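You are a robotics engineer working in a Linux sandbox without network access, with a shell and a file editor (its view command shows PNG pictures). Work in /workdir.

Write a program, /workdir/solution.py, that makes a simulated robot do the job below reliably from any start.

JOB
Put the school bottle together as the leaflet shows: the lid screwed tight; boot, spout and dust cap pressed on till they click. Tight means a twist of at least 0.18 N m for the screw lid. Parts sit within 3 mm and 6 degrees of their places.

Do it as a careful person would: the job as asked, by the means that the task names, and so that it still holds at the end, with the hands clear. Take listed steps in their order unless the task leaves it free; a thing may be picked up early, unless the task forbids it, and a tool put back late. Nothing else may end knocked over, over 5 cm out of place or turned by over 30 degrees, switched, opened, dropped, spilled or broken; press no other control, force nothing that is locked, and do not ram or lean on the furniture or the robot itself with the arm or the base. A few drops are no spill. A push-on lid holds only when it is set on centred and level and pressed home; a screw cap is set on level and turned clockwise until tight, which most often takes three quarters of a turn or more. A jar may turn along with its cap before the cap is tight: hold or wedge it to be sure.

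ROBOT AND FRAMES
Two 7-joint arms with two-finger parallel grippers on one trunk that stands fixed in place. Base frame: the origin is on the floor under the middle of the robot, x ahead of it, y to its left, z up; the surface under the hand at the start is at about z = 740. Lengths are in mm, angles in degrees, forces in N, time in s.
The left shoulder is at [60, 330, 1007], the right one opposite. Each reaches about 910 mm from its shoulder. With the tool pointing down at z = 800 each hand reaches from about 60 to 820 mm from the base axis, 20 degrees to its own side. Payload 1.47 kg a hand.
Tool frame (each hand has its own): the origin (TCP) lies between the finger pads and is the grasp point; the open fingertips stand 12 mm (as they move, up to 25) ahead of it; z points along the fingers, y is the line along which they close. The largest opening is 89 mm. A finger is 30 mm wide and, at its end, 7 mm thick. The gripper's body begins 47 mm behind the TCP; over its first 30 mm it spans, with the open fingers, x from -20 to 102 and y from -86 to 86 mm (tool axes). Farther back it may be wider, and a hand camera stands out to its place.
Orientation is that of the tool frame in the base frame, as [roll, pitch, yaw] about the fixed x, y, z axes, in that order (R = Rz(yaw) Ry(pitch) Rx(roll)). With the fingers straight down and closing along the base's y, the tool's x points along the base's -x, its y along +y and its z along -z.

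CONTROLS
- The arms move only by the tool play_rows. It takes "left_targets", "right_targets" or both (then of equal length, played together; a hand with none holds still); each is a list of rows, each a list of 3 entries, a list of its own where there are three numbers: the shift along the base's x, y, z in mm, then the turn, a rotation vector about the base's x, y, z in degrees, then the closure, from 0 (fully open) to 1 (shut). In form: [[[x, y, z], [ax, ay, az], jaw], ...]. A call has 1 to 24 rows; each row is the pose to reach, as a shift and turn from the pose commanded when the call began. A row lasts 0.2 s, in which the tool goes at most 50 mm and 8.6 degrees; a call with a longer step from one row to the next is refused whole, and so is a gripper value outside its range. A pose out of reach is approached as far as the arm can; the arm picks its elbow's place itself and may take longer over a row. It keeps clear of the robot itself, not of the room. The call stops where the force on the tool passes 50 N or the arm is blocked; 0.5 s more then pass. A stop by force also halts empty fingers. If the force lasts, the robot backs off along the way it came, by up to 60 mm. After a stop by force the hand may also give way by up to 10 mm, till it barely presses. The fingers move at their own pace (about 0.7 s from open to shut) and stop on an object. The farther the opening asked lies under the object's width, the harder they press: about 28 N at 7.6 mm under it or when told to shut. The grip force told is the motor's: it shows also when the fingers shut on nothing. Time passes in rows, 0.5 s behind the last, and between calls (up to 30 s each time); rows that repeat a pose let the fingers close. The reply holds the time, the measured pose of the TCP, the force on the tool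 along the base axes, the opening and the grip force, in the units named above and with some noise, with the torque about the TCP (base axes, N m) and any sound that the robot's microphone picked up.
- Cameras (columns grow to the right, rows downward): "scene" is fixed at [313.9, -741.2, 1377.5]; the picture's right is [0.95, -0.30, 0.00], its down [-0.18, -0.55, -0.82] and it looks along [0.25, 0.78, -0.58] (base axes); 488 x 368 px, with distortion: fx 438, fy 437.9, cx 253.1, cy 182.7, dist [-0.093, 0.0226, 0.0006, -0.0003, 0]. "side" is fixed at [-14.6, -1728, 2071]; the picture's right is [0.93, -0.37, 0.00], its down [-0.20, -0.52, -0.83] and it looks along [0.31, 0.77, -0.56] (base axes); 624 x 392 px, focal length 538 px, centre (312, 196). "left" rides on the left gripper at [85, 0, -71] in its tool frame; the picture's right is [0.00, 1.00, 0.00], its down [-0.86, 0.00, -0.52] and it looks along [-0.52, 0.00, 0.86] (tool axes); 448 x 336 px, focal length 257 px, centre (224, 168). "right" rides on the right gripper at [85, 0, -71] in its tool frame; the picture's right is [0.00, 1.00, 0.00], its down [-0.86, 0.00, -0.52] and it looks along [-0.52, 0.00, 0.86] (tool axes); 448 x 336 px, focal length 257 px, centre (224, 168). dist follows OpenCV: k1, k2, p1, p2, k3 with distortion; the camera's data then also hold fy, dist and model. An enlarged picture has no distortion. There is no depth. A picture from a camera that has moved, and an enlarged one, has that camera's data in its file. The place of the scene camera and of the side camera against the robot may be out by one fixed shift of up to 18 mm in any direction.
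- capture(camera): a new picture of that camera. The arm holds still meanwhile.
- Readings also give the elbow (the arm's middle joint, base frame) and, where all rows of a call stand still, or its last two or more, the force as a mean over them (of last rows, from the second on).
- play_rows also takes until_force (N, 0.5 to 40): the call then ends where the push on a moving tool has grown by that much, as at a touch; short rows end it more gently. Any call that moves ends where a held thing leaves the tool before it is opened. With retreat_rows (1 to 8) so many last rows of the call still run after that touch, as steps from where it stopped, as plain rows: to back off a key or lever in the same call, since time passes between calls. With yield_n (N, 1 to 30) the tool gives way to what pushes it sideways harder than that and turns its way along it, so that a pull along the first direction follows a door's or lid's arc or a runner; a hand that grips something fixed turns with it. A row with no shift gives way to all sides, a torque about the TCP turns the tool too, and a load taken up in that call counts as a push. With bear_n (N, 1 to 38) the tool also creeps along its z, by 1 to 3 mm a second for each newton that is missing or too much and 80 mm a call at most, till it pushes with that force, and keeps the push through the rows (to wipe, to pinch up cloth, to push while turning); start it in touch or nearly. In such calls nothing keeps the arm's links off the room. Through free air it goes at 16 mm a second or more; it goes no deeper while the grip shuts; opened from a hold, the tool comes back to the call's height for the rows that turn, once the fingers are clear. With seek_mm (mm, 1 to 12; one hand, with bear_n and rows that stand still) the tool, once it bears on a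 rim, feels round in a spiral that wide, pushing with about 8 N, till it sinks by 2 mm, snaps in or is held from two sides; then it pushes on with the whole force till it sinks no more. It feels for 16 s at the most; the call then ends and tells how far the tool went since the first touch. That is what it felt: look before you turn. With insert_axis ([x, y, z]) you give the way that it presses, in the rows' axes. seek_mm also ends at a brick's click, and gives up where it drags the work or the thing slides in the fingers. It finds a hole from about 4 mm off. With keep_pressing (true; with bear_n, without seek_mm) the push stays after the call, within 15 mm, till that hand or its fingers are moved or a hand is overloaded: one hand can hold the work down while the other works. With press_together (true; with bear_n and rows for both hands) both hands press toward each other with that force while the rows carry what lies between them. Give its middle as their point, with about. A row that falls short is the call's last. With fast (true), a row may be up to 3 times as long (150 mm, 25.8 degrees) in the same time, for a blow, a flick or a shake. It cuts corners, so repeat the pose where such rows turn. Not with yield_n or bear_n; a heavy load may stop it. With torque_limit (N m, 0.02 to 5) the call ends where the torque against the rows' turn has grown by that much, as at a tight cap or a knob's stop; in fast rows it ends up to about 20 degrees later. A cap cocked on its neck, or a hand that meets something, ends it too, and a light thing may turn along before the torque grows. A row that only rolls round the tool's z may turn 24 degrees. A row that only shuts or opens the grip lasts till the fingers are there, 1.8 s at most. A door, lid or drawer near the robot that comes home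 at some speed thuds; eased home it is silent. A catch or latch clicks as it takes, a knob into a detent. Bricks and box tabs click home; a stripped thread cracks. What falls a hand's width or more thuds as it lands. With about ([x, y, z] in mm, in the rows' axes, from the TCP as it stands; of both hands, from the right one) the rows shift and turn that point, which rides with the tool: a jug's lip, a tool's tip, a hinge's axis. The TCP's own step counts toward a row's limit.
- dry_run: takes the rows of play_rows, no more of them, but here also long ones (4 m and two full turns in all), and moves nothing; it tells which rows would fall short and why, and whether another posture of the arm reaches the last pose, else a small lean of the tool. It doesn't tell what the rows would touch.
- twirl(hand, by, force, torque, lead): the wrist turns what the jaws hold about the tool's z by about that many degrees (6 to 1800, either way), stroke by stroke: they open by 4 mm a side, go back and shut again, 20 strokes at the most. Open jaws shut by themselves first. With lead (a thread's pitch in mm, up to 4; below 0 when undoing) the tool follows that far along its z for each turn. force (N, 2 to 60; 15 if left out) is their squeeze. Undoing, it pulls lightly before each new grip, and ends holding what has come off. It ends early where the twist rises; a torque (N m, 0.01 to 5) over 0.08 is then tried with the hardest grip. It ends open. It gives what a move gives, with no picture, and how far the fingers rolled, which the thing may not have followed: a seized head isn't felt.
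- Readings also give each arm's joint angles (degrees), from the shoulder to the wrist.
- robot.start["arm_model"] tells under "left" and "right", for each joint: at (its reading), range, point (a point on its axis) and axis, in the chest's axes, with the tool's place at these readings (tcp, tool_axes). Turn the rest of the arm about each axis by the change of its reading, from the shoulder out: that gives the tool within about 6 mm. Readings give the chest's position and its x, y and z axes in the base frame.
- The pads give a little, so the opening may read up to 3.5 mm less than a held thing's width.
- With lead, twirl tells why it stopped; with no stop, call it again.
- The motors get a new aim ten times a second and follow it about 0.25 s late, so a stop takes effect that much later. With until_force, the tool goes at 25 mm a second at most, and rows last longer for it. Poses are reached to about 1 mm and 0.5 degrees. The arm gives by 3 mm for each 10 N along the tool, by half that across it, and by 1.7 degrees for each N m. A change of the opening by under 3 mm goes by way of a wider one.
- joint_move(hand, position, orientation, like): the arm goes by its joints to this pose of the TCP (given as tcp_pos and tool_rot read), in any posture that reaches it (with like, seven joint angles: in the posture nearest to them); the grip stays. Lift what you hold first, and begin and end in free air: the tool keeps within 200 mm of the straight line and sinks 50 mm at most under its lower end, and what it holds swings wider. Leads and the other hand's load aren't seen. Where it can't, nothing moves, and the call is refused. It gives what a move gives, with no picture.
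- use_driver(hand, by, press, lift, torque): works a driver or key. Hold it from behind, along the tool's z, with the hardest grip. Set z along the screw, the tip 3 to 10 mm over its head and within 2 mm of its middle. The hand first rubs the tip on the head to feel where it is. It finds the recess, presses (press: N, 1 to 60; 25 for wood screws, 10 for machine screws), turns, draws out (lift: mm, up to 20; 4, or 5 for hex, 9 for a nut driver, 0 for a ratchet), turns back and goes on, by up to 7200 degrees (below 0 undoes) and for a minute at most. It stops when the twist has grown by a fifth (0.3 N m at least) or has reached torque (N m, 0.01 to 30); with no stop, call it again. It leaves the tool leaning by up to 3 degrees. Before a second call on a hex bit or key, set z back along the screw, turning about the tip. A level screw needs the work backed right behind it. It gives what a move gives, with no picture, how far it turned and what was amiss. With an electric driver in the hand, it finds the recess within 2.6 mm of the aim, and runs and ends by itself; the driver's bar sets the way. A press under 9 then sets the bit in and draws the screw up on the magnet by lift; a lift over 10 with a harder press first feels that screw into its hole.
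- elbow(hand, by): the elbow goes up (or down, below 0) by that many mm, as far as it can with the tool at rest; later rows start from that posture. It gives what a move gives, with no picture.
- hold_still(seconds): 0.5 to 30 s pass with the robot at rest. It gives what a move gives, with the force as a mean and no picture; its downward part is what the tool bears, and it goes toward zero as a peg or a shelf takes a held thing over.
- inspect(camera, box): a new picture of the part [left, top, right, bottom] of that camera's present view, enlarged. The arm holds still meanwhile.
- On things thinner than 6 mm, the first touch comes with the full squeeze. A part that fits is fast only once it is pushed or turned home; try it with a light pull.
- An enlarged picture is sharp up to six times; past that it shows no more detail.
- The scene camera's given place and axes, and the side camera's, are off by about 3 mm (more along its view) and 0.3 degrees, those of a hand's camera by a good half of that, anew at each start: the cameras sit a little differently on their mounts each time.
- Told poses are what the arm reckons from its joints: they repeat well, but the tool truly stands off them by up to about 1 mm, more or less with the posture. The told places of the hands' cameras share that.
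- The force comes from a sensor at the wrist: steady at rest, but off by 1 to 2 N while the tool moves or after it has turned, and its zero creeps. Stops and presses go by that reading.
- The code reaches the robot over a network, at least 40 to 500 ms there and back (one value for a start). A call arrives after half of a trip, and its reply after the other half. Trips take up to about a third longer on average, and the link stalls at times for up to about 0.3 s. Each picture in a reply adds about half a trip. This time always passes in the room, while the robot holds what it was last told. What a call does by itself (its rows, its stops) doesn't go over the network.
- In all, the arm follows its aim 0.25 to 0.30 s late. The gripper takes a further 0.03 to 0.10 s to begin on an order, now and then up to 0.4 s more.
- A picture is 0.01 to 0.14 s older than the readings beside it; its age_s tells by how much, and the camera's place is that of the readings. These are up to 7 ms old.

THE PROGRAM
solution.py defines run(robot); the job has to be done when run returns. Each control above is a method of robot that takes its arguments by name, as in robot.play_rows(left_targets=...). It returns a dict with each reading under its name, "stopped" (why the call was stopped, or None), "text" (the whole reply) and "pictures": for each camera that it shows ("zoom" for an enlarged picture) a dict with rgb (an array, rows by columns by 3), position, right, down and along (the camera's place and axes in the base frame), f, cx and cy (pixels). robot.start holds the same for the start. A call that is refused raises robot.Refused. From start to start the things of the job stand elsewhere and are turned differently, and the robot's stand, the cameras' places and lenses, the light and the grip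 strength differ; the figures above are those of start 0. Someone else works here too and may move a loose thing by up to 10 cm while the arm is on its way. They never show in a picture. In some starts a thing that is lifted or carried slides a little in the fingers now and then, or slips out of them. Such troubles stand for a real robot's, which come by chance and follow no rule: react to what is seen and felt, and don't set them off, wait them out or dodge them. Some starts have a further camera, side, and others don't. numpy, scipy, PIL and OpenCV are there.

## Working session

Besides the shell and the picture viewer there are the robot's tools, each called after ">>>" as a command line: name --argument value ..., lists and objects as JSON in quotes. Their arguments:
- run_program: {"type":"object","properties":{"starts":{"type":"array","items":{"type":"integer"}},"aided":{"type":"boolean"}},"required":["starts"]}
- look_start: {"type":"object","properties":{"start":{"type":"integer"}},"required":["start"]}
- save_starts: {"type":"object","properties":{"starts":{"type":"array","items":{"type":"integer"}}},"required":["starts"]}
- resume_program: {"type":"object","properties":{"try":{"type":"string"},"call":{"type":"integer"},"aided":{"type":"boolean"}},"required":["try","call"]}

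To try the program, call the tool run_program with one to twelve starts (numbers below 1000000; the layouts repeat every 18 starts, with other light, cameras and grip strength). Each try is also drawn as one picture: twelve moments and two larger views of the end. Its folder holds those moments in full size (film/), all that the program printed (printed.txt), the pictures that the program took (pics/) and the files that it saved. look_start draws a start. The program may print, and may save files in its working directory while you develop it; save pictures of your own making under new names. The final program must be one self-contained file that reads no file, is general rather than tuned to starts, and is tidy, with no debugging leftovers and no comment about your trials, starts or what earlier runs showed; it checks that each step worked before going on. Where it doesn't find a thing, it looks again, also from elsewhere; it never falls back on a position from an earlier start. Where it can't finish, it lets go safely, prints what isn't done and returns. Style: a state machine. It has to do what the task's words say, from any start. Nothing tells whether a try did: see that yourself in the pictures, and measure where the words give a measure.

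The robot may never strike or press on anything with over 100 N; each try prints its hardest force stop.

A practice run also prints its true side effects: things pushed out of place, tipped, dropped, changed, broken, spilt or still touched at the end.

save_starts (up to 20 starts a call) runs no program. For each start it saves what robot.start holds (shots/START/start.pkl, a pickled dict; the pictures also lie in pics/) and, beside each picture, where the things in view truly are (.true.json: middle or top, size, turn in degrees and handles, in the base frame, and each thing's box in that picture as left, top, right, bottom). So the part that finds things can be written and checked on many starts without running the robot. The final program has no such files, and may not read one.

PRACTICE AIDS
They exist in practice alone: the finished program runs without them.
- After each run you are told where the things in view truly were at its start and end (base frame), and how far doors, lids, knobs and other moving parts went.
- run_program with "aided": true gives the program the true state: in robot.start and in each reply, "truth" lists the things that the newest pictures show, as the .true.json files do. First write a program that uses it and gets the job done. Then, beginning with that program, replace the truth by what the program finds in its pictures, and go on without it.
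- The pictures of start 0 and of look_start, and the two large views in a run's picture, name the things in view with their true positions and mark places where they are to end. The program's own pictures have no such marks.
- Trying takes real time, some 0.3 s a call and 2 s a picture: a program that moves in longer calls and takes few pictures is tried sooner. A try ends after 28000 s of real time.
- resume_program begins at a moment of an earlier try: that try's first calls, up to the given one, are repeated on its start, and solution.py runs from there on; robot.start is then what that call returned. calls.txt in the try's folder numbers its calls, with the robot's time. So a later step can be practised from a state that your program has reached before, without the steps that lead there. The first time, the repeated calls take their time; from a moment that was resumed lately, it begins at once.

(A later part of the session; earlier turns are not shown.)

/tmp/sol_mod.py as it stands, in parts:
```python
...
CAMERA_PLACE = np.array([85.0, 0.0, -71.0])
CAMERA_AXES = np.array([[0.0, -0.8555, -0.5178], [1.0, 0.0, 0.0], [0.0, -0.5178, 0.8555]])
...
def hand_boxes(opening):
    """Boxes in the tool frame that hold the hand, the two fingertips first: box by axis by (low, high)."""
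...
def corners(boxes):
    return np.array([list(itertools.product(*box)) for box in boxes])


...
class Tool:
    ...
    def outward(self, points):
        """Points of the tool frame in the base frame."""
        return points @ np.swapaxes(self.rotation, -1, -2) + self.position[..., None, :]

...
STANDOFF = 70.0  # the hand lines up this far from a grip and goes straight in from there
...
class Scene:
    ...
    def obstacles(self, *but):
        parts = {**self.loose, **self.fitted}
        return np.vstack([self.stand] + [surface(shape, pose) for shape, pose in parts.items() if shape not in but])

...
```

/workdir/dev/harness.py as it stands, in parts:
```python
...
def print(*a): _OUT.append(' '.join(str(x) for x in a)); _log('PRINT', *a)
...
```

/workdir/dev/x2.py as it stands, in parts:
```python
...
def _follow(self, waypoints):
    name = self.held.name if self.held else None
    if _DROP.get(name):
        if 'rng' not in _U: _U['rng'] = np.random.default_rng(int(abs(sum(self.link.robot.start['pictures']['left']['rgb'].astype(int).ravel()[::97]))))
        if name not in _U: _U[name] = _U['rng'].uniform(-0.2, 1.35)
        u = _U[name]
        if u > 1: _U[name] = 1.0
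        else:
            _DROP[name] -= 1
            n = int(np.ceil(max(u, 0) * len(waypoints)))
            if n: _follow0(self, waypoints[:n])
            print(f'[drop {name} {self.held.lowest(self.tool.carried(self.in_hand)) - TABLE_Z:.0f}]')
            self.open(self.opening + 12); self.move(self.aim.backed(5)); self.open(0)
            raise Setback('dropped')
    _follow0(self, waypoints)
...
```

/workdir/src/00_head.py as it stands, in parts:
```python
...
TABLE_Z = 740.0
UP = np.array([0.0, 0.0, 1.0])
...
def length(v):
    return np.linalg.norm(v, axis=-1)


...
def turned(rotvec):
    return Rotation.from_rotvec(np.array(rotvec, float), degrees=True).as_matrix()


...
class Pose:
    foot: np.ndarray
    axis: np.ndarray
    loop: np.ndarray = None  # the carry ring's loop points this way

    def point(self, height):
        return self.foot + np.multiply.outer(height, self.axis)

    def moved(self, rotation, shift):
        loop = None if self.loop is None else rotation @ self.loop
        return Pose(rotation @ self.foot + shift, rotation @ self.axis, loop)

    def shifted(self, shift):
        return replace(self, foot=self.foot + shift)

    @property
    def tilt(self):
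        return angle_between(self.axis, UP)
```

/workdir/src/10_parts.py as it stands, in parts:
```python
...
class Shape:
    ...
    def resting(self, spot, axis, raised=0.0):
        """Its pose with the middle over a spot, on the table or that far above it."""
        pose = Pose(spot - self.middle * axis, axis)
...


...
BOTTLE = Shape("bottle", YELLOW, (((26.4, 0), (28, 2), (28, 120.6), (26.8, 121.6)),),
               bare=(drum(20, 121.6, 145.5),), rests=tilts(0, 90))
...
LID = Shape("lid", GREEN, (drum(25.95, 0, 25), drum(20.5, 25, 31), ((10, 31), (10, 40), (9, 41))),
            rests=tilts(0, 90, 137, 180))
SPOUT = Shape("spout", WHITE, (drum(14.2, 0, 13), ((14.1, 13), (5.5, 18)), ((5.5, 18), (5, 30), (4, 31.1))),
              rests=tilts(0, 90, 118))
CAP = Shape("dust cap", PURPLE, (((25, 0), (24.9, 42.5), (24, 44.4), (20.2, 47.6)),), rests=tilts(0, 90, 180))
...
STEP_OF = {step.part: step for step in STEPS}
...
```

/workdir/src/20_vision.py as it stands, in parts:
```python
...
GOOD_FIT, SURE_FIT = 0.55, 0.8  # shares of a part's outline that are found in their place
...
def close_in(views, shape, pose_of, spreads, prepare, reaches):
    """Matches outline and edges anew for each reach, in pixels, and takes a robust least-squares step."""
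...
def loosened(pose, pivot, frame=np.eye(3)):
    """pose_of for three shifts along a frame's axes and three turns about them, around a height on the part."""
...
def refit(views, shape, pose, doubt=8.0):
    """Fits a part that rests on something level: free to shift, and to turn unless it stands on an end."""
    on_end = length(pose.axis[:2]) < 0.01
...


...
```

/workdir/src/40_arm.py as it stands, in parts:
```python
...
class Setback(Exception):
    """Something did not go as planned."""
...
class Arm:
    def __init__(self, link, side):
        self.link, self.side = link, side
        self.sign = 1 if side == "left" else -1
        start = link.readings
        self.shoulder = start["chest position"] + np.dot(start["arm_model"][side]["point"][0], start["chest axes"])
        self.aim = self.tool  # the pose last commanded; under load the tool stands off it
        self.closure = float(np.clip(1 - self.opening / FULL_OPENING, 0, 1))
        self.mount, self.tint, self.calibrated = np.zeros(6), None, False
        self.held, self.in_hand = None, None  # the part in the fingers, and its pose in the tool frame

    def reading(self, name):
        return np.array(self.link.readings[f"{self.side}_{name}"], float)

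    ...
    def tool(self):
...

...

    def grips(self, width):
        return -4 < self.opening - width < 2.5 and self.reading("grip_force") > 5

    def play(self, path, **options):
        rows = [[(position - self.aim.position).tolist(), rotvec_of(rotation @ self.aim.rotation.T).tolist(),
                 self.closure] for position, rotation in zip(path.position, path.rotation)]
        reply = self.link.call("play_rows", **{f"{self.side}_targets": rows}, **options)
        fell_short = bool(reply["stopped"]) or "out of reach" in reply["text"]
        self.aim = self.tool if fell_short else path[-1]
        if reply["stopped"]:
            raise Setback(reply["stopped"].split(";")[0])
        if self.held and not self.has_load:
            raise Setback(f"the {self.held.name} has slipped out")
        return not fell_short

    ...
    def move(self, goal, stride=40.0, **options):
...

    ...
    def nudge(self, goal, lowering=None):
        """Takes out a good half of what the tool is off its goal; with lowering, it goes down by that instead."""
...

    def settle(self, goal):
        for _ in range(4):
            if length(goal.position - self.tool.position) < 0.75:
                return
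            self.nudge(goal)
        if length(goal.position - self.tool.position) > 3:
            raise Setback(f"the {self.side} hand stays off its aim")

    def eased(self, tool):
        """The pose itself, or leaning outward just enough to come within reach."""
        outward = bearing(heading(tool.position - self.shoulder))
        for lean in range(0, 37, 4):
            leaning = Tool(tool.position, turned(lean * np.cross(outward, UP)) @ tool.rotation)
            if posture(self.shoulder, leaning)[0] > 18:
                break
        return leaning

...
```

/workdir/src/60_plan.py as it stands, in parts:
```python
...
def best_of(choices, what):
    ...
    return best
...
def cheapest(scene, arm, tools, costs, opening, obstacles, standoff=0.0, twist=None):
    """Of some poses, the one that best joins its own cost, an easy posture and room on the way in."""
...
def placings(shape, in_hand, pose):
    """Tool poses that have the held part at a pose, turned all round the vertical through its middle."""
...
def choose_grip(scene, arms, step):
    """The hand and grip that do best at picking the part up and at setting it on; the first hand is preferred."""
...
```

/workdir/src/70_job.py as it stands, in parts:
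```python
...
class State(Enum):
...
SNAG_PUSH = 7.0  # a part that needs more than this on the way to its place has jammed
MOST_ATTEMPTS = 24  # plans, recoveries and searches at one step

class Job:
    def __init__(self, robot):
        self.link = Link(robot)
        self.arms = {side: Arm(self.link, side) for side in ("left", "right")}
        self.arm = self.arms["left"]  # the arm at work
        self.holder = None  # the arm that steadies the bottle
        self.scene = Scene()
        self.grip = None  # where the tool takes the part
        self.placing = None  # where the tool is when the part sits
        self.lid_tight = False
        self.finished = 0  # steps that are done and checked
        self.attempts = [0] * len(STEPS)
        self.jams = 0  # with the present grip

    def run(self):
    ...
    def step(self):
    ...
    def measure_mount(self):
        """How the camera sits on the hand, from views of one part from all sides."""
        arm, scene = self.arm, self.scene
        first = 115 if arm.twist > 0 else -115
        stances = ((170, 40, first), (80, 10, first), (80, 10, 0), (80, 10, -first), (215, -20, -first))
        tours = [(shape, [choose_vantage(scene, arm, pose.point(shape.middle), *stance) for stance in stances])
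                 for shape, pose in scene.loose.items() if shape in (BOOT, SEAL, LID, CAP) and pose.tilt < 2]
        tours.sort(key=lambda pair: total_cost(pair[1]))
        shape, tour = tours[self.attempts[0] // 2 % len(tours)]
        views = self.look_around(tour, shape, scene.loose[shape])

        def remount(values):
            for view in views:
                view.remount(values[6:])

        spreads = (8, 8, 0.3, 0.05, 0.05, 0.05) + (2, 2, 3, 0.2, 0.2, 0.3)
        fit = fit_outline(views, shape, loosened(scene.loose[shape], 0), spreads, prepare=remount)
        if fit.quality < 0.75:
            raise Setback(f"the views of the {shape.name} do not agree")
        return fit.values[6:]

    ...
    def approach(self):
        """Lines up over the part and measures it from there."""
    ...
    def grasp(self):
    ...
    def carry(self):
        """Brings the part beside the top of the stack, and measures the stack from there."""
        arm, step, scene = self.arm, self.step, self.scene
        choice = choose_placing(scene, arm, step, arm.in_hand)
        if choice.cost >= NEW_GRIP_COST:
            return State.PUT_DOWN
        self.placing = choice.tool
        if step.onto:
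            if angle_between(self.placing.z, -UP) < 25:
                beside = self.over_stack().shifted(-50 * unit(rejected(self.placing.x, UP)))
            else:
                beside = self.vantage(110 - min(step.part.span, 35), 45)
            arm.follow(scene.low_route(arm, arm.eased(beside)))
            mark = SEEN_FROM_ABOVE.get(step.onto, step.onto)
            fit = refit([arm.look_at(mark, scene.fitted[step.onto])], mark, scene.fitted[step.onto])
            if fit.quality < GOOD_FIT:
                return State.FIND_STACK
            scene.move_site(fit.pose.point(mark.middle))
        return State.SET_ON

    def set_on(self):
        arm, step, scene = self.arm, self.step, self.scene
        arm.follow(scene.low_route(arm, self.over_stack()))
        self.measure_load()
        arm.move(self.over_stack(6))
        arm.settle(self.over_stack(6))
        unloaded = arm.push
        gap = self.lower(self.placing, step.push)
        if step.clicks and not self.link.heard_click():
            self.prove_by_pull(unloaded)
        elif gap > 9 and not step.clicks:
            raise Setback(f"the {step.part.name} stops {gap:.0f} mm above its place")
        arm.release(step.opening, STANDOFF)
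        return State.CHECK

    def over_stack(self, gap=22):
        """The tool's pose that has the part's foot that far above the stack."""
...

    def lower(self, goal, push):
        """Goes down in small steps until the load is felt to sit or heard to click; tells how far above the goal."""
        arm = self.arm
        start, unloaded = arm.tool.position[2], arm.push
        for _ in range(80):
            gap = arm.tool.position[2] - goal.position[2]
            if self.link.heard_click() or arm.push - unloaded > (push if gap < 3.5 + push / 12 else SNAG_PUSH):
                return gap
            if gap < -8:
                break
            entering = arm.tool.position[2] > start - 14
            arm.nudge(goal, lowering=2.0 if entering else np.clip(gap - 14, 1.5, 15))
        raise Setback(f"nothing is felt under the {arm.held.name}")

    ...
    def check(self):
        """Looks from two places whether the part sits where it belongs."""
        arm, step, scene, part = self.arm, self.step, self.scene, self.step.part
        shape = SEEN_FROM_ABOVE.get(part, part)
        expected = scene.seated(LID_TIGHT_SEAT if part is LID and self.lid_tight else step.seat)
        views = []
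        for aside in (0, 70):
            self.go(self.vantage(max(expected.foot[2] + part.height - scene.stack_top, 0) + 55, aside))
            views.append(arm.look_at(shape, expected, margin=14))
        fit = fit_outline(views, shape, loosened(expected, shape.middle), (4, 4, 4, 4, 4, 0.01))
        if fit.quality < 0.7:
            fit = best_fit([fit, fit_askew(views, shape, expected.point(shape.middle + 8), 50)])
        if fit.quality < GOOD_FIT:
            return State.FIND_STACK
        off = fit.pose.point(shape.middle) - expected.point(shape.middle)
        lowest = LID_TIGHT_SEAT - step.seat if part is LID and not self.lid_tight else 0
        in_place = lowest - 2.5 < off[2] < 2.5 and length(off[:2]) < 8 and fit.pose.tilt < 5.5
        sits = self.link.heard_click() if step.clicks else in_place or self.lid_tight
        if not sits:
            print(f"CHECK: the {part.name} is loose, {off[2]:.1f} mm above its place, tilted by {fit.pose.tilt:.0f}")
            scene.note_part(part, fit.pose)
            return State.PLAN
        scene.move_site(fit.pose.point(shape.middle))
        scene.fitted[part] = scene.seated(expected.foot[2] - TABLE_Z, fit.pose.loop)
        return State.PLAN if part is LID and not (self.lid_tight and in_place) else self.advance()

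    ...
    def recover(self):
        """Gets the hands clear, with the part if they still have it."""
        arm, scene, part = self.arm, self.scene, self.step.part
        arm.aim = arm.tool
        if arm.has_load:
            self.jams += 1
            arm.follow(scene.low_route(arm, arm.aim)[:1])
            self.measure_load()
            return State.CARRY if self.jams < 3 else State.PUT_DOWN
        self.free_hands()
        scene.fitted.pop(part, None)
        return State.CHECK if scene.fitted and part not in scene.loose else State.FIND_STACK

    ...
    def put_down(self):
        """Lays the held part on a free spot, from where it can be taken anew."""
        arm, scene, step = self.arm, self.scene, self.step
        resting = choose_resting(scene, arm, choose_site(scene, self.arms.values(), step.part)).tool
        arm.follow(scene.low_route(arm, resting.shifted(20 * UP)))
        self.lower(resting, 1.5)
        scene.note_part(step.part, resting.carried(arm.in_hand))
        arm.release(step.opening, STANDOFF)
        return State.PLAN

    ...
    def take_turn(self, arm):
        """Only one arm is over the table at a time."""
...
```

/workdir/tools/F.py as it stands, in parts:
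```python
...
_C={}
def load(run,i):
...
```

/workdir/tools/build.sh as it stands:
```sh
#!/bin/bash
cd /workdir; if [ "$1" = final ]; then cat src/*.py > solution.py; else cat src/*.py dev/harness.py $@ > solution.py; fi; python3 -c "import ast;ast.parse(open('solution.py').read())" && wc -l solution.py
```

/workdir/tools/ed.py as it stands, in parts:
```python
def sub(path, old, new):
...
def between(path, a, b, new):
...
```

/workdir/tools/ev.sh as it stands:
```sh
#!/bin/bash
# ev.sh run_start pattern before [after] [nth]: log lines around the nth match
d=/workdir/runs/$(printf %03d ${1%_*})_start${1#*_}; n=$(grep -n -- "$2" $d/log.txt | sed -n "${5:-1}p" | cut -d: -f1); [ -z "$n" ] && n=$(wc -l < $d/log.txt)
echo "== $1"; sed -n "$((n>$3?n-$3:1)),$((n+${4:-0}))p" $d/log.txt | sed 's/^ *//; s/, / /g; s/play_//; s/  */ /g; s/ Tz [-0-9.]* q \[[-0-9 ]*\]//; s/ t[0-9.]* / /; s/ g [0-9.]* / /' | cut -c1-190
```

>>> run_program --starts '[0,1,2,4]' --aided true

```text
start 0: the program ran to its end; ended at 912 s after 610 calls; force stops 0; side effects: none; picture: runs/021_start0/film.png
truly, at the start (base frame, mm): bottle boot middle [509.0, -117.0, 753.0], turned 25.0 degrees; carry ring middle [499.0, -258.0, 762.0], turned -168.0 degrees; drinking straw middle [706.0, -287.0, 753.0], turned 151.0 degrees; sealing ring middle [586.0, -240.0, 760.0], turned 102.0 degrees; school bottle middle [470.0, 7.0, 813.0], turned 119.0 degrees; screw lid middle [651.0, -23.0, 761.0], turned 154.0 degrees; drinking spout middle [733.0, 138.0, 755.0], turned 54.0 degrees; dust cap middle [593.0, 103.0, 764.0], turned -29.0 degrees; drying stand middle [582.0, -241.0, 770.0], turned -78.0 degrees; plait tassel middle [773.0, 322.0, 754.0], turned -90.0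 degrees
truly, at the end (base frame, mm): bottle boot middle [521.0, -30.0, 753.0], turned 22.0 degrees; carry ring middle [508.0, -29.0, 871.0], turned 178.0 degrees; drinking straw middle [522.0, -30.0, 837.0], turned 96.0 degrees; sealing ring middle [523.0, -30.0, 896.0], turned 43.0 degrees; school bottle middle [521.0, -30.0, 818.0], turned 98.0 degrees; screw lid middle [521.0, -30.0, 897.0], turned -58.0 degrees; drinking spout middle [521.0, -30.0, 924.0], turned 47.0 degrees; dust cap middle [521.0, -30.0, 926.0], turned -65.0 degrees
CALIBRATE: the views of the dust cap do not agree; CARRY: stopped in row 5 (right hand): the held thing left the tool; [drop carry ring 172]; SET_ON: the carry ring has slipped out; CHECK: the carry ring is loose, 15.4 mm above its place, tilted by 28; [drop straw 86]; CARRY: the straw has slipped out; [drop sealing ring 128]; CARRY: the sealing ring has slipped out; PLAN: no hand finds room or reach for the sealing ring; [drop lid 194]; SET_ON: the lid has slipped out; The lid bears 0.31 N m.; [drop spout 200]; SET_ON: the spout has slipped out; CHECK: the spout is loose, 1.6 mm above its place, tilted by 1; [drop dust cap 221]; SET_ON: the dust cap has slipped out; CHECK: the dust cap is loose, -0.4 mm above its place, tilted by 1; The bottle is put together.

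start 1: the program ran to its end; ended at 348 s after 245 calls; force stops 0; side effects: sb bottle on the floor; picture: runs/021_start1/film.png
truly, at the start (base frame, mm): bottle boot middle [642.0, 37.0, 753.0], turned 27.0 degrees; carry ring middle [538.0, -63.0, 762.0], turned 164.0 degrees; drinking straw middle [414.0, -16.0, 753.0], turned 170.0 degrees; sealing ring middle [624.0, -87.0, 760.0], turned 74.0 degrees; school bottle middle [607.0, 143.0, 813.0], turned 6.0 degrees; screw lid middle [499.0, 142.0, 761.0], turned -14.0 degrees; drinking spout middle [385.0, 245.0, 755.0], turned 141.0 degrees; dust cap middle [545.0, 258.0, 764.0], turned -87.0 degrees; drying stand middle [619.0, -86.0, 770.0], turned -106.0 degrees
truly, at the end (base frame, mm): bottle boot middle [451.0, -131.0, 753.0], turned -32.0 degrees; carry ring middle [538.0, -63.0, 762.0], turned 164.0 degrees; drinking straw middle [414.0, -16.0, 753.0], turned 170.0 degrees; sealing ring middle [624.0, -87.0, 760.0], turned 74.0 degrees; school bottle middle [261.0, -227.0, 28.0], turned -39.0 degrees; screw lid middle [499.0, 142.0, 761.0], turned -14.0 degrees; drinking spout middle [385.0, 245.0, 755.0], turned 141.0 degrees; dust cap middle [545.0, 258.0, 764.0], turned -87.0 degrees; heat knob middle [538.0, -660.0, 749.0], turned -40.0 degrees
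[drop bottle 48]; CARRY: the bottle has slipped out; CHECK: the bottle is loose, 47.9 mm above its place, tilted by 59; APPROACH: the bottle is not seen where it was; SURVEY: the bottle is nowhere to be seen x2; Not done: bottle, carry ring, straw, sealing ring, lid, spout, dust cap.

start 2: the program ran to its end; ended at 1143 s after 814 calls; force stops 3, the hardest at 60 N; side effects: sb hood on the floor; picture: runs/021_start2/film.png
truly, at the start (base frame, mm): bottle boot middle [490.0, 66.0, 753.0], turned -67.0 degrees; carry ring middle [400.0, -262.0, 762.0], turned 169.0 degrees; drinking straw middle [706.0, 0.0, 753.0], turned 22.0 degrees; sealing ring middle [487.0, -280.0, 760.0], turned 79.0 degrees; school bottle middle [444.0, -108.0, 813.0], turned 134.0 degrees; screw lid middle [600.0, 28.0, 761.0], turned 132.0 degrees; drinking spout middle [743.0, 108.0, 755.0], turned 179.0 degrees; dust cap middle [612.0, -113.0, 764.0], turned -155.0 degrees; drying stand middle [483.0, -279.0, 770.0], turned -101.0 degrees; plait tassel middle [723.0, 272.0, 754.0], turned -90.0 degrees; moon ornament middle [716.0, 350.0, 750.0], turned -90.0 degrees
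truly, at the end (base frame, mm): bottle boot middle [483.0, -29.0, 753.0], turned -25.0 degrees; carry ring middle [473.0, -39.0, 871.0], turned -135.0 degrees; drinking straw middle [483.0, -29.0, 837.0], turned 55.0 degrees; sealing ring middle [483.0, -29.0, 896.0], turned 111.0 degrees; school bottle middle [483.0, -29.0, 818.0], turned 111.0 degrees; screw lid middle [483.0, -29.0, 897.0], turned -60.0 degrees; drinking spout middle [483.0, -29.0, 924.0], turned 46.0 degrees; dust cap middle [-253.0, 2224.0, 24.0], turned -68.0 degrees; drying stand middle [483.0, -279.0, 770.0], turned -101.0 degrees
[drop bottle 26]; CARRY: dropped x2; SET_ON: stopped in row 1 (right hand): the force on the tool passed its limit at 56 N (the; SET_ON: stopped in row 1 (right hand): the force on the tool passed its limit at 60 N (the; [drop carry ring 176]; CARRY: the carry ring has slipped out; PLAN: no hand finds room or reach for the carry ring; [drop straw 27]; CARRY: the straw has slipped out; [drop sealing ring 194]; SET_ON: the sealing ring has slipped out; CHECK: the sealing ring is loose, 13.8 mm above its place, tilted by 32; [drop lid 26]; SET_ON: the right hand stays off its aim x2; PUT_DOWN: stopped in row 12 (right hand): the force on the tool passed its limit at 50 N (; APPROACH: the lid is not seen where it was; The lid bears 0.34 N m.; [drop spout 182]; CARRY: the spout has slipped out; [drop dust cap 222]; CARRY: the dust cap has slipped out; SURVEY: the dust cap is nowhere to be seen x2; Not done: dust cap.

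start 4: the program ran to its end; ended at 877 s after 577 calls; force stops 0; side effects: none; picture: runs/021_start4/film.png
truly, at the start (base frame, mm): bottle boot middle [472.0, -43.0, 753.0], turned 139.0 degrees; carry ring middle [407.0, -211.0, 762.0], turned -171.0 degrees; drinking straw middle [696.0, -98.0, 753.0], turned 158.0 degrees; sealing ring middle [495.0, -197.0, 760.0], turned 99.0 degrees; school bottle middle [752.0, -250.0, 813.0], turned -86.0 degrees; screw lid middle [638.0, 123.0, 761.0], turned -106.0 degrees; drinking spout middle [605.0, 8.0, 755.0], turned -143.0 degrees; dust cap middle [572.0, -66.0, 764.0], turned 174.0 degrees; drying stand middle [490.0, -197.0, 770.0], turned -81.0 degrees
truly, at the end (base frame, mm): bottle boot middle [461.0, -10.0, 753.0], turned 126.0 degrees; carry ring middle [447.0, -8.0, 871.0], turned 168.0 degrees; drinking straw middle [461.0, -11.0, 837.0], turned 149.0 degrees; sealing ring middle [461.0, -11.0, 896.0], turned 14.0 degrees; school bottle middle [461.0, -10.0, 818.0], turned -77.0 degrees; screw lid middle [460.0, -10.0, 897.0], turned 37.0 degrees; drinking spout middle [460.0, -10.0, 924.0], turned -148.0 degrees; dust cap middle [460.0, -10.0, 926.0], turned 127.0 degrees
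[drop bottle 47]; SET_ON: the bottle has slipped out; [drop carry ring 43]; CARRY: the carry ring has slipped out; GRASP: stopped in row 5 (left hand): the held thing left the tool; [drop straw 74]; CARRY: the straw has slipped out; [drop sealing ring 102]; CARRY: the sealing ring has slipped out; PLAN: no hand finds room or reach for the sealing ring; [drop lid 193]; SET_ON: the lid has slipped out; The lid bears 0.32 N m.; [drop spout 201]; SET_ON: the spout has slipped out; CHECK: the spout is loose, 0.8 mm above its place, tilted by 0; [drop dust cap 230]; CARRY: the dust cap has slipped out; The bottle is put together.
```

```bash
cd /workdir && tools/ev.sh 21_2 "passed its limit" 34 3 1 | cut -c1-170; tools/ev.sh 21_2 "stays off" 28 0 1 | cut -c1-170
```

```text
== 21_2
#68 r 1 [445.5 -108.5 859.6] [-179.8 0.0 -59.9] w 55.2 F [0.2 -0.1 -0.1]
#69 r 5 [445.9 -109.1 886.3] [-179.8 0.0 -59.9] w 55.2 F [0.2 -0.2 -1.4]
CARRY bottle right #69 t110.7
#70 r 1 [445.8 -109.0 886.1] [-179.8 0.0 -59.9] w 55.2 F [0.0 -0.3 -1.3]
PRINT [drop bottle 26]
#71 r 1 [445.9 -109.0 886.2] [-179.8 0.0 -59.9] w 66.8 F [0.1 -0.2 -0.5]
#72 r 1 [445.7 -109.0 890.7] [-179.8 0.0 -59.9] w 66.8 F [0.0 0.0 -0.2]
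#73 r 1 [445.6 -108.6 890.8] [-179.9 0.2 -59.9] w 41.2 F [0.1 0.1 0.2]
PRINT CARRY: dropped
RECOVER bottle right #73 t114.9
#74 r 1 [445.6 -108.6 890.8] [-179.9 0.2 -59.8] w 41.2 F [0.2 0.3 0.0]
fit44 #75 bottle q0.40 n177 at [ 445.6 -107.8 846.1] tilt 3.6 d [ 1.1 -0.2 -2.1 0.2 -3.4 0. ] err [ 0.6 0.2 33.1] true tilt 0
CARRY bottle right #75 t115.9
#76 r 11 [457.0 103.9 907.2] [-180.0 0.0 -49.9] w 40.8 F [-0.2 -0.1 -0.9]
#77 r elbow0 [457.1 103.9 907.9] [-180.0 -0.1 -49.8] w 40.8 F [-0.2 -0.3 -1.1] !! right hand out of reach approached as far as the arm can: row 1
fit45 #78 boot q0.00 n160 at [489.5 66.1 752.8] tilt 0.0 d [0. 0. 0. 0. 0. 0.] err [-26.5 -51.9 -0.2] true tilt 0
FIND_STACK bottle right #78 t120.4
#79 r 2 [484.5 162.1 924.4] [179.7 0.1 -60.2] w 40.8 F [0.2 -0.5 -1.3]
fit46 #81 boot q0.93 n169 at [532.4 127.6 752.9] tilt 0.0 d [-0.2 0.1 0.1 -0. -0. 0. ] err [ 2.4 -0.4 -0.1] true tilt 0
CARRY bottle right #81 t121.9
#82 r 5 [519.9 178.2 912.9] [179.1 0.4 -79.9] w 40.8 F [-5.2 0.0 8.4]
fit47 #83 boot q0.53 n169 at [533. 129. 752.8] tilt 0.0 d [ 0.6 1.4 0. 0. -0. 0. ] err [ 2. -2. -3.2] true tilt 7
FIND_STACK bottle right #83 t124.2
#84 r 12 [498.7 161.0 924.9] [179.9 0.0 9.7] w 40.8 F [0.2 0.1 -1.1]
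fit48 #86 boot q0.80 n156 at [534.9 129.2 752.8] tilt 0.0 d [-0.4 1. 0. -0. -0. 0. ] err [ 1.9 0.2 -0.2] true tilt 0
CARRY bottle right #86 t127.7
#87 r 5 [486.9 140.2 911.6] [-179.1 -0.5 -10.1] w 40.4 F [0.9 1.9 4.8]
#88 r elbow0 [487.2 139.8 911.8] [-179.2 -0.4 -10.0] w 40.4 F [0.4 2.1 5.1] !! right hand out of reach approached as far as the arm can: row 1
fit49 #89 boot q0.58 n159 at [533.9 126.8 752.8] tilt 0.0 d [-0.9 -2.4 0. -0. 0. -0. ] err [ 2.9 -0.2 -2.2] true tilt 5
SET_ON bottle right #89 t131.7
#90 r 4 [533.2 127.8 913.4] [-179.3 0.8 -10.1] w 40.8 F [-1.5 1.2 11.8]
fit50 #91 bottle q0.28 n172 at [525.3 129.8 867.9] tilt 7.4 d [-4.2 -0. -1. -0. -6.6 -0. ] err [ 5.3 -2.2 28.9] true tilt 14
#92 r 1 [536.8 127.5 912.6] [-179.2 0.5 -10.3] w 40.4 F [-0.8 -3.0 29.6]
#93 r 1 [538.4 127.7 912.5] [-179.2 0.0 -10.0] w 40.8 F [-0.3 -5.7 43.3]
#94 r 1 [539.1 126.9 913.1] [-179.3 -0.3 -10.3] w 40.4 F [0.1 -2.1 2.7] !! stops so far: 1 the hardest at 56 N stopped in row 1 (right hand): the force on the tool passed
PRINT SET_ON: stopped in row 1 (right hand): the force on the tool passed its limit at 56 N (the readings are from after the stop)
RECOVER bottle right #94 t136.9
#95 r 1 [539.6 127.7 913.4] [-179.3 -0.3 -10.2] w 40.4 F [-0.2 -1.4 2.9] !! stops so far: 1 the hardest at 56 N
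== 21_2
fit176 #475 lid q0.98 n169 at [601.1 26.9 760.6] tilt 0.0 d [ 2. -0.2 0.1 -0. 0. 0. ] err [ 1.1 -1.1 -0.4] true tilt 0
GRASP lid right #475 t611.4
#476 r 1 [601.2 27.6 830.7] [180.0 -0.1 -10.1] w 69.2 F [0.1 0.0 0.0] !! stops so far: 2 the hardest at 60 N
#477 r 12 [601.0 27.5 773.4] [-179.9 -0.1 -10.1] w 69.2 F [-0.2 -0.2 0.2] !! stops so far: 2 the hardest at 60 N
fit177 #478 lid q0.97 n185 at [600.9 26.9 760.6] tilt 0.0 d [-0.1 -0. 0. -0. -0. -0. ] err [ 0.9 -1.1 -0.4] true tilt 0
#479 r 1 [600.7 27.3 768.3] [180.0 -0.1 -10.1] w 69.2 F [-0.4 0.1 0.1] !! stops so far: 2 the hardest at 60 N
#480 r 1 [600.7 27.4 768.5] [-179.9 -0.1 -10.1] w 51.2 F [-0.2 -0.3 0.0] !! stops so far: 2 the hardest at 60 N
#481 r 5 [600.7 27.2 794.3] [-179.9 -0.1 -10.1] w 51.2 F [0.0 -0.1 -0.3] !! stops so far: 2 the hardest at 60 N
CARRY lid right #481 t621.4
PRINT [drop lid 26]
#482 r 1 [600.8 27.4 794.1] [-179.9 -0.1 -10.1] w 63.6 F [-0.2 -0.2 -0.4] !! stops so far: 2 the hardest at 60 N
#483 r 1 [600.4 27.3 799.4] [-179.9 -0.1 -10.1] w 63.6 F [0.0 -0.1 -0.4] !! stops so far: 2 the hardest at 60 N
#484 r 1 [600.2 27.3 799.1] [180.0 -0.1 -10.1] w 19.2 F [0.1 0.1 -0.1] !! stops so far: 2 the hardest at 60 N
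PRINT CARRY: dropped
RECOVER lid right #484 t624.8
#485 r 1 [600.2 27.2 799.1] [180.0 -0.1 -10.1] w 19.2 F [0.1 0.1 0.0] !! stops so far: 2 the hardest at 60 N
fit178 #486 lid q0.07 n187 at [603. 26.7 789.7] tilt 0.2 d [ 2.5 -0. 1.5 -0. -0.2 -0. ] err [17. -4.3 28.7] true tilt 0
CARRY lid right #486 t625.8
#487 r 14 [433.6 -11.6 961.4] [179.7 0.1 -20.0] w 19.2 F [-0.3 -0.1 -0.4] !! stops so far: 2 the hardest at 60 N
fit179 #488 sealing ring q1.00 n113 at [480.5 -28.8 896.2] tilt 0.0 d [-0. -0.2 0.2 0. 0. 0. ] err [ 1.5 -0.8 0.2] true tilt 0
SET_ON lid right #488 t629.9
#489 r 5 [481.1 -28.8 961.9] [-179.8 0.2 -20.0] w 19.2 F [-0.5 0.0 -0.5] !! stops so far: 2 the hardest at 60 N
fit180 #490 lid q0.05 n197 at [481.7 -29.2 953.1] tilt 0.8 d [ 0.3 0.2 0.9 -0. -0.4 0. ] err [14.7 -6.2 30.1] true tilt 1
#491 r 1 [482.4 -26.5 957.7] [-179.8 -0.5 -20.0] w 19.2 F [-2.7 -0.2 17.2] !! heard: pop stops so far: 2 the hardest at 60 N
#492 r 1 [482.0 -26.4 957.3] [-179.7 -0.8 -20.0] w 19.2 F [-3.2 0.2 24.9] !! stops so far: 2 the hardest at 60 N
#493 r 1 [481.8 -26.3 956.8] [-179.7 -0.6 -19.9] w 19.2 F [-4.8 0.4 33.1] !! stops so far: 2 the hardest at 60 N
#494 r 1 [481.9 -26.8 956.4] [-179.5 -0.9 -19.8] w 19.2 F [-5.4 0.5 39.9] !! stops so far: 2 the hardest at 60 N
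#495 r 1 [481.5 -25.7 956.0] [-179.6 -0.5 -20.0] w 19.2 F [-7.0 1.1 47.4] !! stops so far: 2 the hardest at 60 N
PRINT SET_ON: the right hand stays off its aim
```

View /workdir/runs/021_start2/film.png

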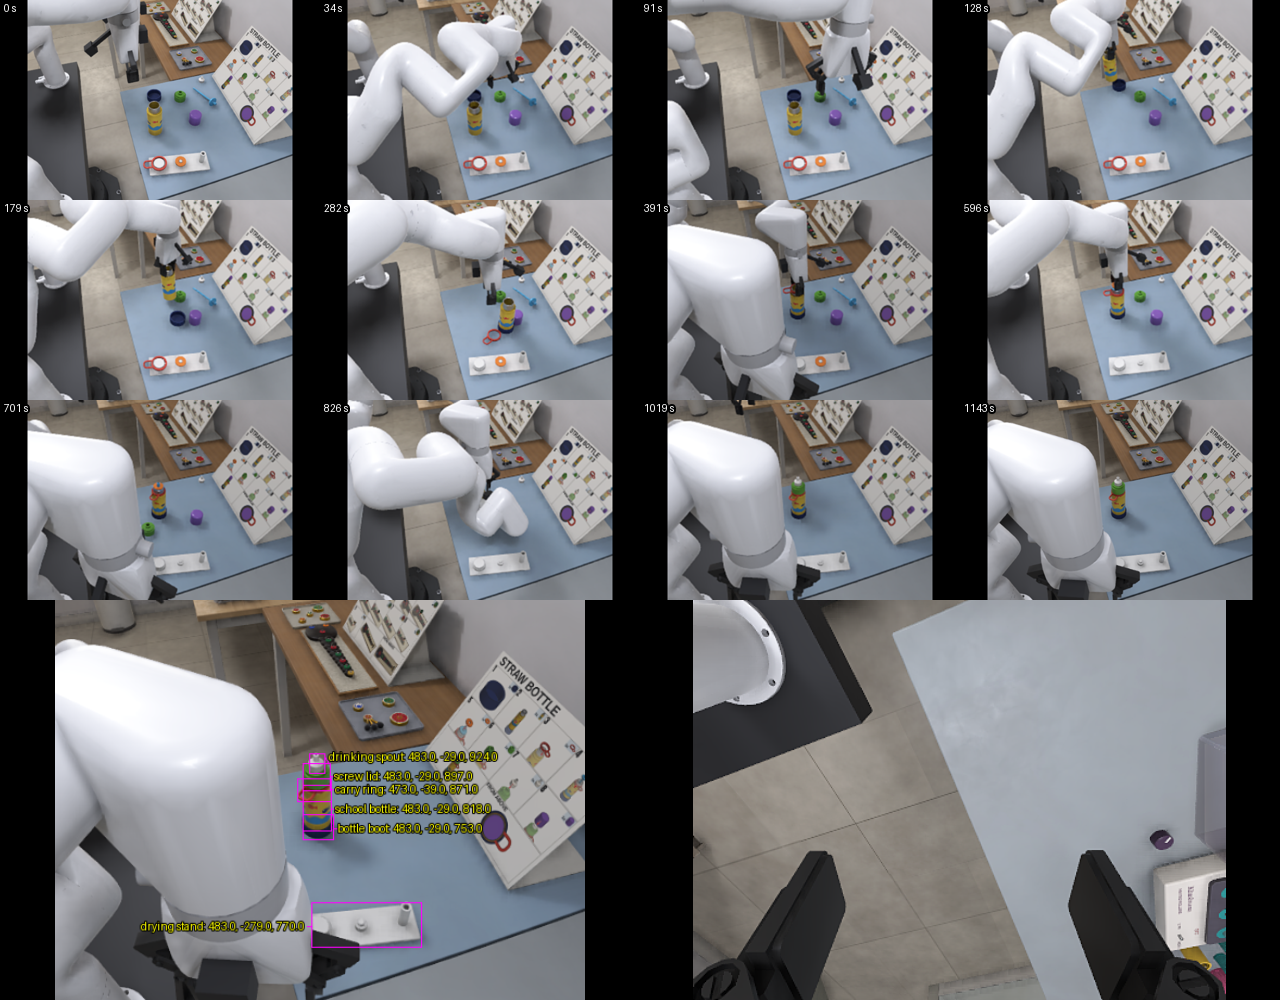

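```bash
cd /workdir && for r in 020_start11 020_start17 021_start0; do grep -B1 "do not agree" runs/$r/log.txt | grep fit | sed 's/  */ /g' | cut -c1-200; done; grep -h -B1 "^SURVEY boot.* #[1-9]" runs/02[01]*/log.txt | grep -o "fit.* q[01].[0-9]*" | awk '{print $3,$NF}' | sort | tr '\n' ' '
```

```text
 fit19 #31 boot q0.64 n833 at [521.1 63.8 752.9] tilt 0.0 d [ 0.6 0.8 0.1 -0. 0. 0. -3.2 -0.8 5.3 0. 0.4 0.6] err [-0.9 -0.2 -0.1] true tilt 0
 fit39 #63 lid q0.19 n843 at [429.4 47. 760.5] tilt 0.0 d [-0.7 -0.8 0.1 0. 0. 0. -0.1 -1.3 5.1 0. -0. -0. ] err [37.4 68. -0.5] true tilt 0
 fit19 #30 lid q0.18 n845 at [444.6 31.6 760.5] tilt 0.0 d [-3.3 0.5 -0. 0. 0. 0. -0.2 -0. -0.4 0. -0. -0. ] err [-11.4 -94.4 -0.5] true tilt 0
 fit20 #43 dust cap q0.18 n1101 at [592.6 106.5 763.8] tilt 0.0 d [-0.9 -0.4 0. -0. -0. -0. 0.1 -0.2 0.7 0. -0. -0. ] err [92.6 2.5 -0.2] true tilt 0
boot q0.87 boot q0.89 boot q0.96 boot q1.00 boot q1.00 boot q1.00 boot q1.00 boot q1.00 boot q1.00 dust q0.95 dust q0.95 dust q0.97 dust q0.97 lid q0.79 sealing q0.99 sealing q0.99 
```

```bash
cd /workdir/tools && python3 F.py 20_11:19
```

```text
(no output)
```

View /workdir/view/a.png

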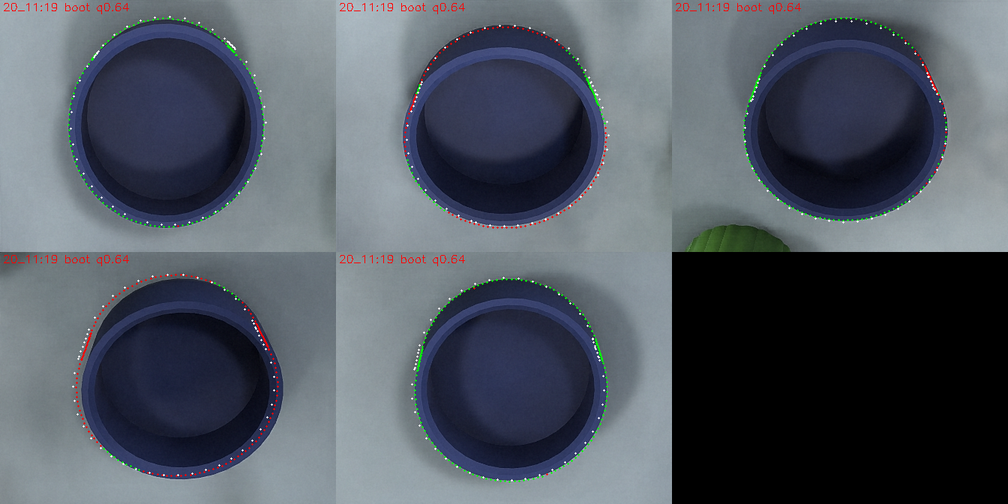

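```bash
cd /workdir && grep -B9 -m1 "do not agree" runs/020_start11/log.txt | sed 's/  */ /g' | cut -c1-210; cd tools; cat > t10.py <<'E'
from F import *
v,sh,p0,p1,sp,q,t=load('020_start11',19)
for x in v:
    R=x.told_axes@CAMERA_AXES.T; print(x.picture.get('age_s'), x.told_position-R@CAMERA_PLACE, refit([x],sh,p1).pose.foot)
E
python3 t10.py
```

```text
CALIBRATE boot right #19 t26.6
 #20 t29.9 r play_11 [507.1, 100.1, 921.9] [179.9, -0.2, -70.1] w 88.7 g 0.0 F [0.8, 0.6, -1.9] Tz 0.02 q [11, 40, 47, 79, -30, 73, 130]
 #21 t31.1 r elbow0 [506.9, 99.8, 922.2] [179.9, -0.2, -70.2] w 88.7 g 0.1 F [0.9, 0.4, -1.6] Tz 0.0 q [23, 34, 28, 80, -16, 69, 123] !! right hand out of reach, approached as far as the arm can: row 1
 #23 t32.5 r play_3 [517.3, 72.5, 834.1] [-179.9, 0.1, -69.7] w 88.7 g 0.2 F [0.8, 0.6, -1.5] Tz 0.01 q [21, 37, 25, 90, -18, 55, 122]
 #25 t36.0 r play_14 [513.7, 56.4, 833.5] [-180.0, 0.0, 40.4] w 88.7 g 0.0 F [0.8, 0.3, -1.9] Tz 0.01 q [5, 41, 44, 93, -33, 58, 20]
 #26 t37.5 r elbow0 [513.0, 56.6, 833.1] [-179.9, 0.2, 40.2] w 88.7 g 0.1 F [0.6, 0.4, -2.2] Tz 0.01 q [34, 32, 7, 95, -4, 52, 3] !! right hand out of reach, approached as far as the arm can: row 1
 #28 t41.1 r play_14 [529.2, 58.4, 833.2] [179.8, 0.2, 150.4] w 88.7 g 0.0 F [0.2, 0.0, -0.4] Tz 0.0 q [19, 37, 26, 90, -19, 55, -99]
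 #30 t42.8 r play_4 [502.0, 70.0, 968.9] [179.9, 0.2, 160.0] w 88.7 g 0.1 F [0.1, 0.2, -0.5] Tz 0.0 q [18, 27, 31, 83, -15, 72, -108]
 fit19 #31 boot q0.64 n833 at [521.1 63.8 752.9] tilt 0.0 d [ 0.6 0.8 0.1 -0. 0. 0. -3.2 -0.8 5.3 0. 0.4 0.6] err [-0.9 -0.2 -0.1] true tilt 0
PRINT CALIBRATE: the views of the boot do not agreeTraceback (most recent call last):
  File "/workdir/tools/t10.py", line 4, in <module>
    R=x.told_axes@CAMERA_AXES.T; print(x.picture.get('age_s'), x.told_position-R@CAMERA_PLACE, refit([x],sh,p1).pose.foot)
                                       ^^^^^^^^^
AttributeError: 'View' object has no attribute 'picture'
```

```bash
cd /workdir/tools; cat > t10.py <<'E'
from F import *
import F
v,sh,p0,p1,sp,q,t=load('020_start11',19)
for x,raw in zip(v,F._C['020_start11'][19][0]):
    R=x.told_axes@CAMERA_AXES.T; a=refit([x],sh,p1).pose.foot; x.remount(np.zeros(6)); print(raw[0].get('age_s'), x.told_position-R@CAMERA_PLACE, a, refit([x],sh,p1).pose.foot)
def remount(values):
    for x in v: x.remount(values[6:])
for r in ((9,6,4,3,3),(30,20,12,7,4,3,3),(30,30,20,20,12,12,7,7,4,3,3)):
    f=close_in(v,sh,loosened(p0,0),np.array(sp),remount,r);print(f.quality,f.values)
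E
python3 t10.py; grep -h "n[0-9][0-9][0-9]* at" ../runs/020_start11/log.txt | awk 'NF>27' | sed 's/  */ /g' | cut -c1-170 | grep -E "n[0-9]{3,4}" | awk '{n=$0; sub(/.* n/,"",n); if (n+0>600) print}'
```

```text
0.134 [506.65  99.04 922.9 ] [521.08  64.02 740.17] [520.97  61.76 740.02]
0.115 [516.92  71.45 833.98] [521.79  63.21 739.95] [519.57  61.58 740.03]
0.137 [512.78  56.03 833.65] [521.45  63.72 740.28] [522.58  63.2  740.02]
0.125 [529.65  58.47 833.75] [522.98  64.8  740.3 ] [523.07  66.09 740.02]
0.116 [500.73  69.34 968.12] [520.87  63.78 739.92] [520.36  64.37 740.04]
0.5899880810488677 [ 0.52  0.39  0.04  0.    0.    0.   -2.05 -0.42  4.61  0.    0.15  0.31]
0.6578631452581032 [ 0.56  0.77  0.05 -0.    0.    0.   -3.21 -0.81  5.26  0.01  0.38  0.58]
0.6526946107784432 [ 0.55  0.76  0.05 -0.    0.    0.   -3.17 -0.79  5.22  0.01  0.37  0.59]
 fit19 #31 boot q0.64 n833 at [521.1 63.8 752.9] tilt 0.0 d [ 0.6 0.8 0.1 -0. 0. 0. -3.2 -0.8 5.3 0. 0.4 0.6] err [-0.9 -0.2 -0.1] true tilt 0
 fit39 #63 lid q0.19 n843 at [429.4 47. 760.5] tilt 0.0 d [-0.7 -0.8 0.1 0. 0. 0. -0.1 -1.3 5.1 0. -0. -0. ] err [37.4 68. -0.5] true tilt 0
 fit59 #93 lid q0.83 n840 at [391.8 -22.1 760.5] tilt 0.0 d [ 0.1 -1.5 0.1 -0. 0. 0. -1.5 -0.9 5.3 0.1 -0.1 0.2] err [-0.2 -1.1 -0.5] true tilt 0
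 fit60 #105 boot q0.87 n839 at [522.3 64.5 752.8] tilt 0.0 d [ 1.5 0.9 -0. 0. 0. 0. 0.4 -0.1 -4.4 0.2 0.2 -0.2] err [ 0.3 0.5 -0.2] true tilt 0
```

```bash
cd /workdir/tools && cat > e.py <<'E'
from ed import *
sub('J','if fit.quality < 0.75:','if fit.quality < GOOD_FIT:')
sub('A','''        if self.held and not self.has_load:
            raise Setback(f"the {self.held.name} has slipped out")''','''        if self.slipped:
            raise Setback(f"the {self.held.name} has slipped")''')
sub('A','''    def grips(self''','''    @property
    def slipped(self):
        """Whether the part has left the fingers, or they have caught it again where it is narrower."""
        return self.held is not None and abs(self.opening - self.held_width) > 3

    def grips(self''')
sub('A','''in the tool frame

    def reading''','''in the tool frame
        self.held_width = 0.0

    def reading''')
between('A','    def settle(self','    def eased','''    def settle(self, goal):
        for _ in range(4):
            off = length(goal.position - self.tool.position)
            if off > 3.2:
                raise Setback(f"something keeps the {self.side} hand off its aim")
            if off < 0.75:
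                return
            self.nudge(goal)

''')
sub('J','''        self.jams = 0
        arm.move(arm.aim.shifted(26''','''        arm.held_width, self.jams = arm.opening, 0
        arm.move(arm.aim.shifted(26''')
sub('J','''        arm.move(self.over_stack(6))
''','''        arm.move(self.over_stack(6), stride=4, until_force=8)
''')
sub('J','''        if arm.has_load:
            self.jams += 1
''','''        if arm.has_load and arm.slipped:  # it may hang by its very top
            arm.in_hand = arm.in_hand.shifted((self.step.grip_low - part.height - 5) * arm.in_hand.axis)
            arm.held_width, self.jams = arm.opening, MOST_JAMS
            return State.PUT_DOWN
        if arm.has_load:
            self.jams += 1
''')
sub('J','self.jams < 3','self.jams < MOST_JAMS')
sub('J','MOST_ATTEMPTS = 24','MOST_JAMS = 3  # with one grip\nMOST_ATTEMPTS = 24')
sub('J','        self.jams = 0  # with the present grip\n','        self.jams = 0\n')
sub('J','def lower(self, goal, push):','def lower(self, goal, push, overshoot=8):')
sub('J','if gap < -8:','if gap < -overshoot:')
sub('J','self.lower(resting, 1.5)','self.lower(resting, 1.5, overshoot=35)')
sub('J','''        if fit.quality < GOOD_FIT:
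            return State.FIND_STACK
        off = fit.pose.point(shape.middle) - expected.point(shape.middle)
''','''        off = fit.pose.point(shape.middle) - expected.point(shape.middle)
        if fit.quality < GOOD_FIT or length(off) > 35:
            return State.FIND_STACK
''')
E
python3 e.py; cd ..; cat > dev/x3.py <<'E'

# ======== practice only: first lay parts on their side or turn them over
_plan0 = Job.plan; _rest0 = choose_resting; _DONE = set()
def _lay(job, tilt, pitches):
    global choose_resting
    def forced(scene, arm, spot):
        part, choices = arm.held, []
        for sign in (-1, 1):
            tools = placings(part, arm.in_hand, part.resting(spot, turned([0, sign * tilt, 0]) @ UP))
            tips = tools[0].outward(corners(hand_boxes(arm.opening))[0])
            tools = tools.shifted(UP * np.clip(TABLE_Z - tips[:, 2].min(), 0, 10))
            choices.append(cheapest(scene, arm, tools, 0, STEP_OF[part].opening, scene.obstacles(), STANDOFF))
        return best_of(choices, "forced")
    choice = choose_grip(job.scene, list(job.arms.values()), replace(job.step, pitches=pitches))
    job.take_turn(choice.arm); job.grip = choice.tool
    if job.approach() is not State.GRASP: job.approach()
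    job.grasp()
    choose_resting = forced
    try: job.put_down()
    finally: choose_resting = _rest0
    print(f'[laid {job.step.part.name} {tilt}]')
def _plan(self):
    part = self.step.part
    if part in (BOTTLE, LID, SPOUT, CAP) and part not in _DONE and part in self.scene.loose:
        _lay(self, 90, (-60, -45))
        _DONE.add(part)
        if part in (LID, CAP) and int(self.link.robot.start['pictures']['left']['rgb'].astype(int).sum()) % 2:
            _lay(self, 179.9 if part is CAP else 140, (-120,))
        del self.scene.loose[part]
    return _plan0(self)
Job.plan = _plan
E
tools/build.sh dev/x3.py
```

```text
1794 solution.py
```

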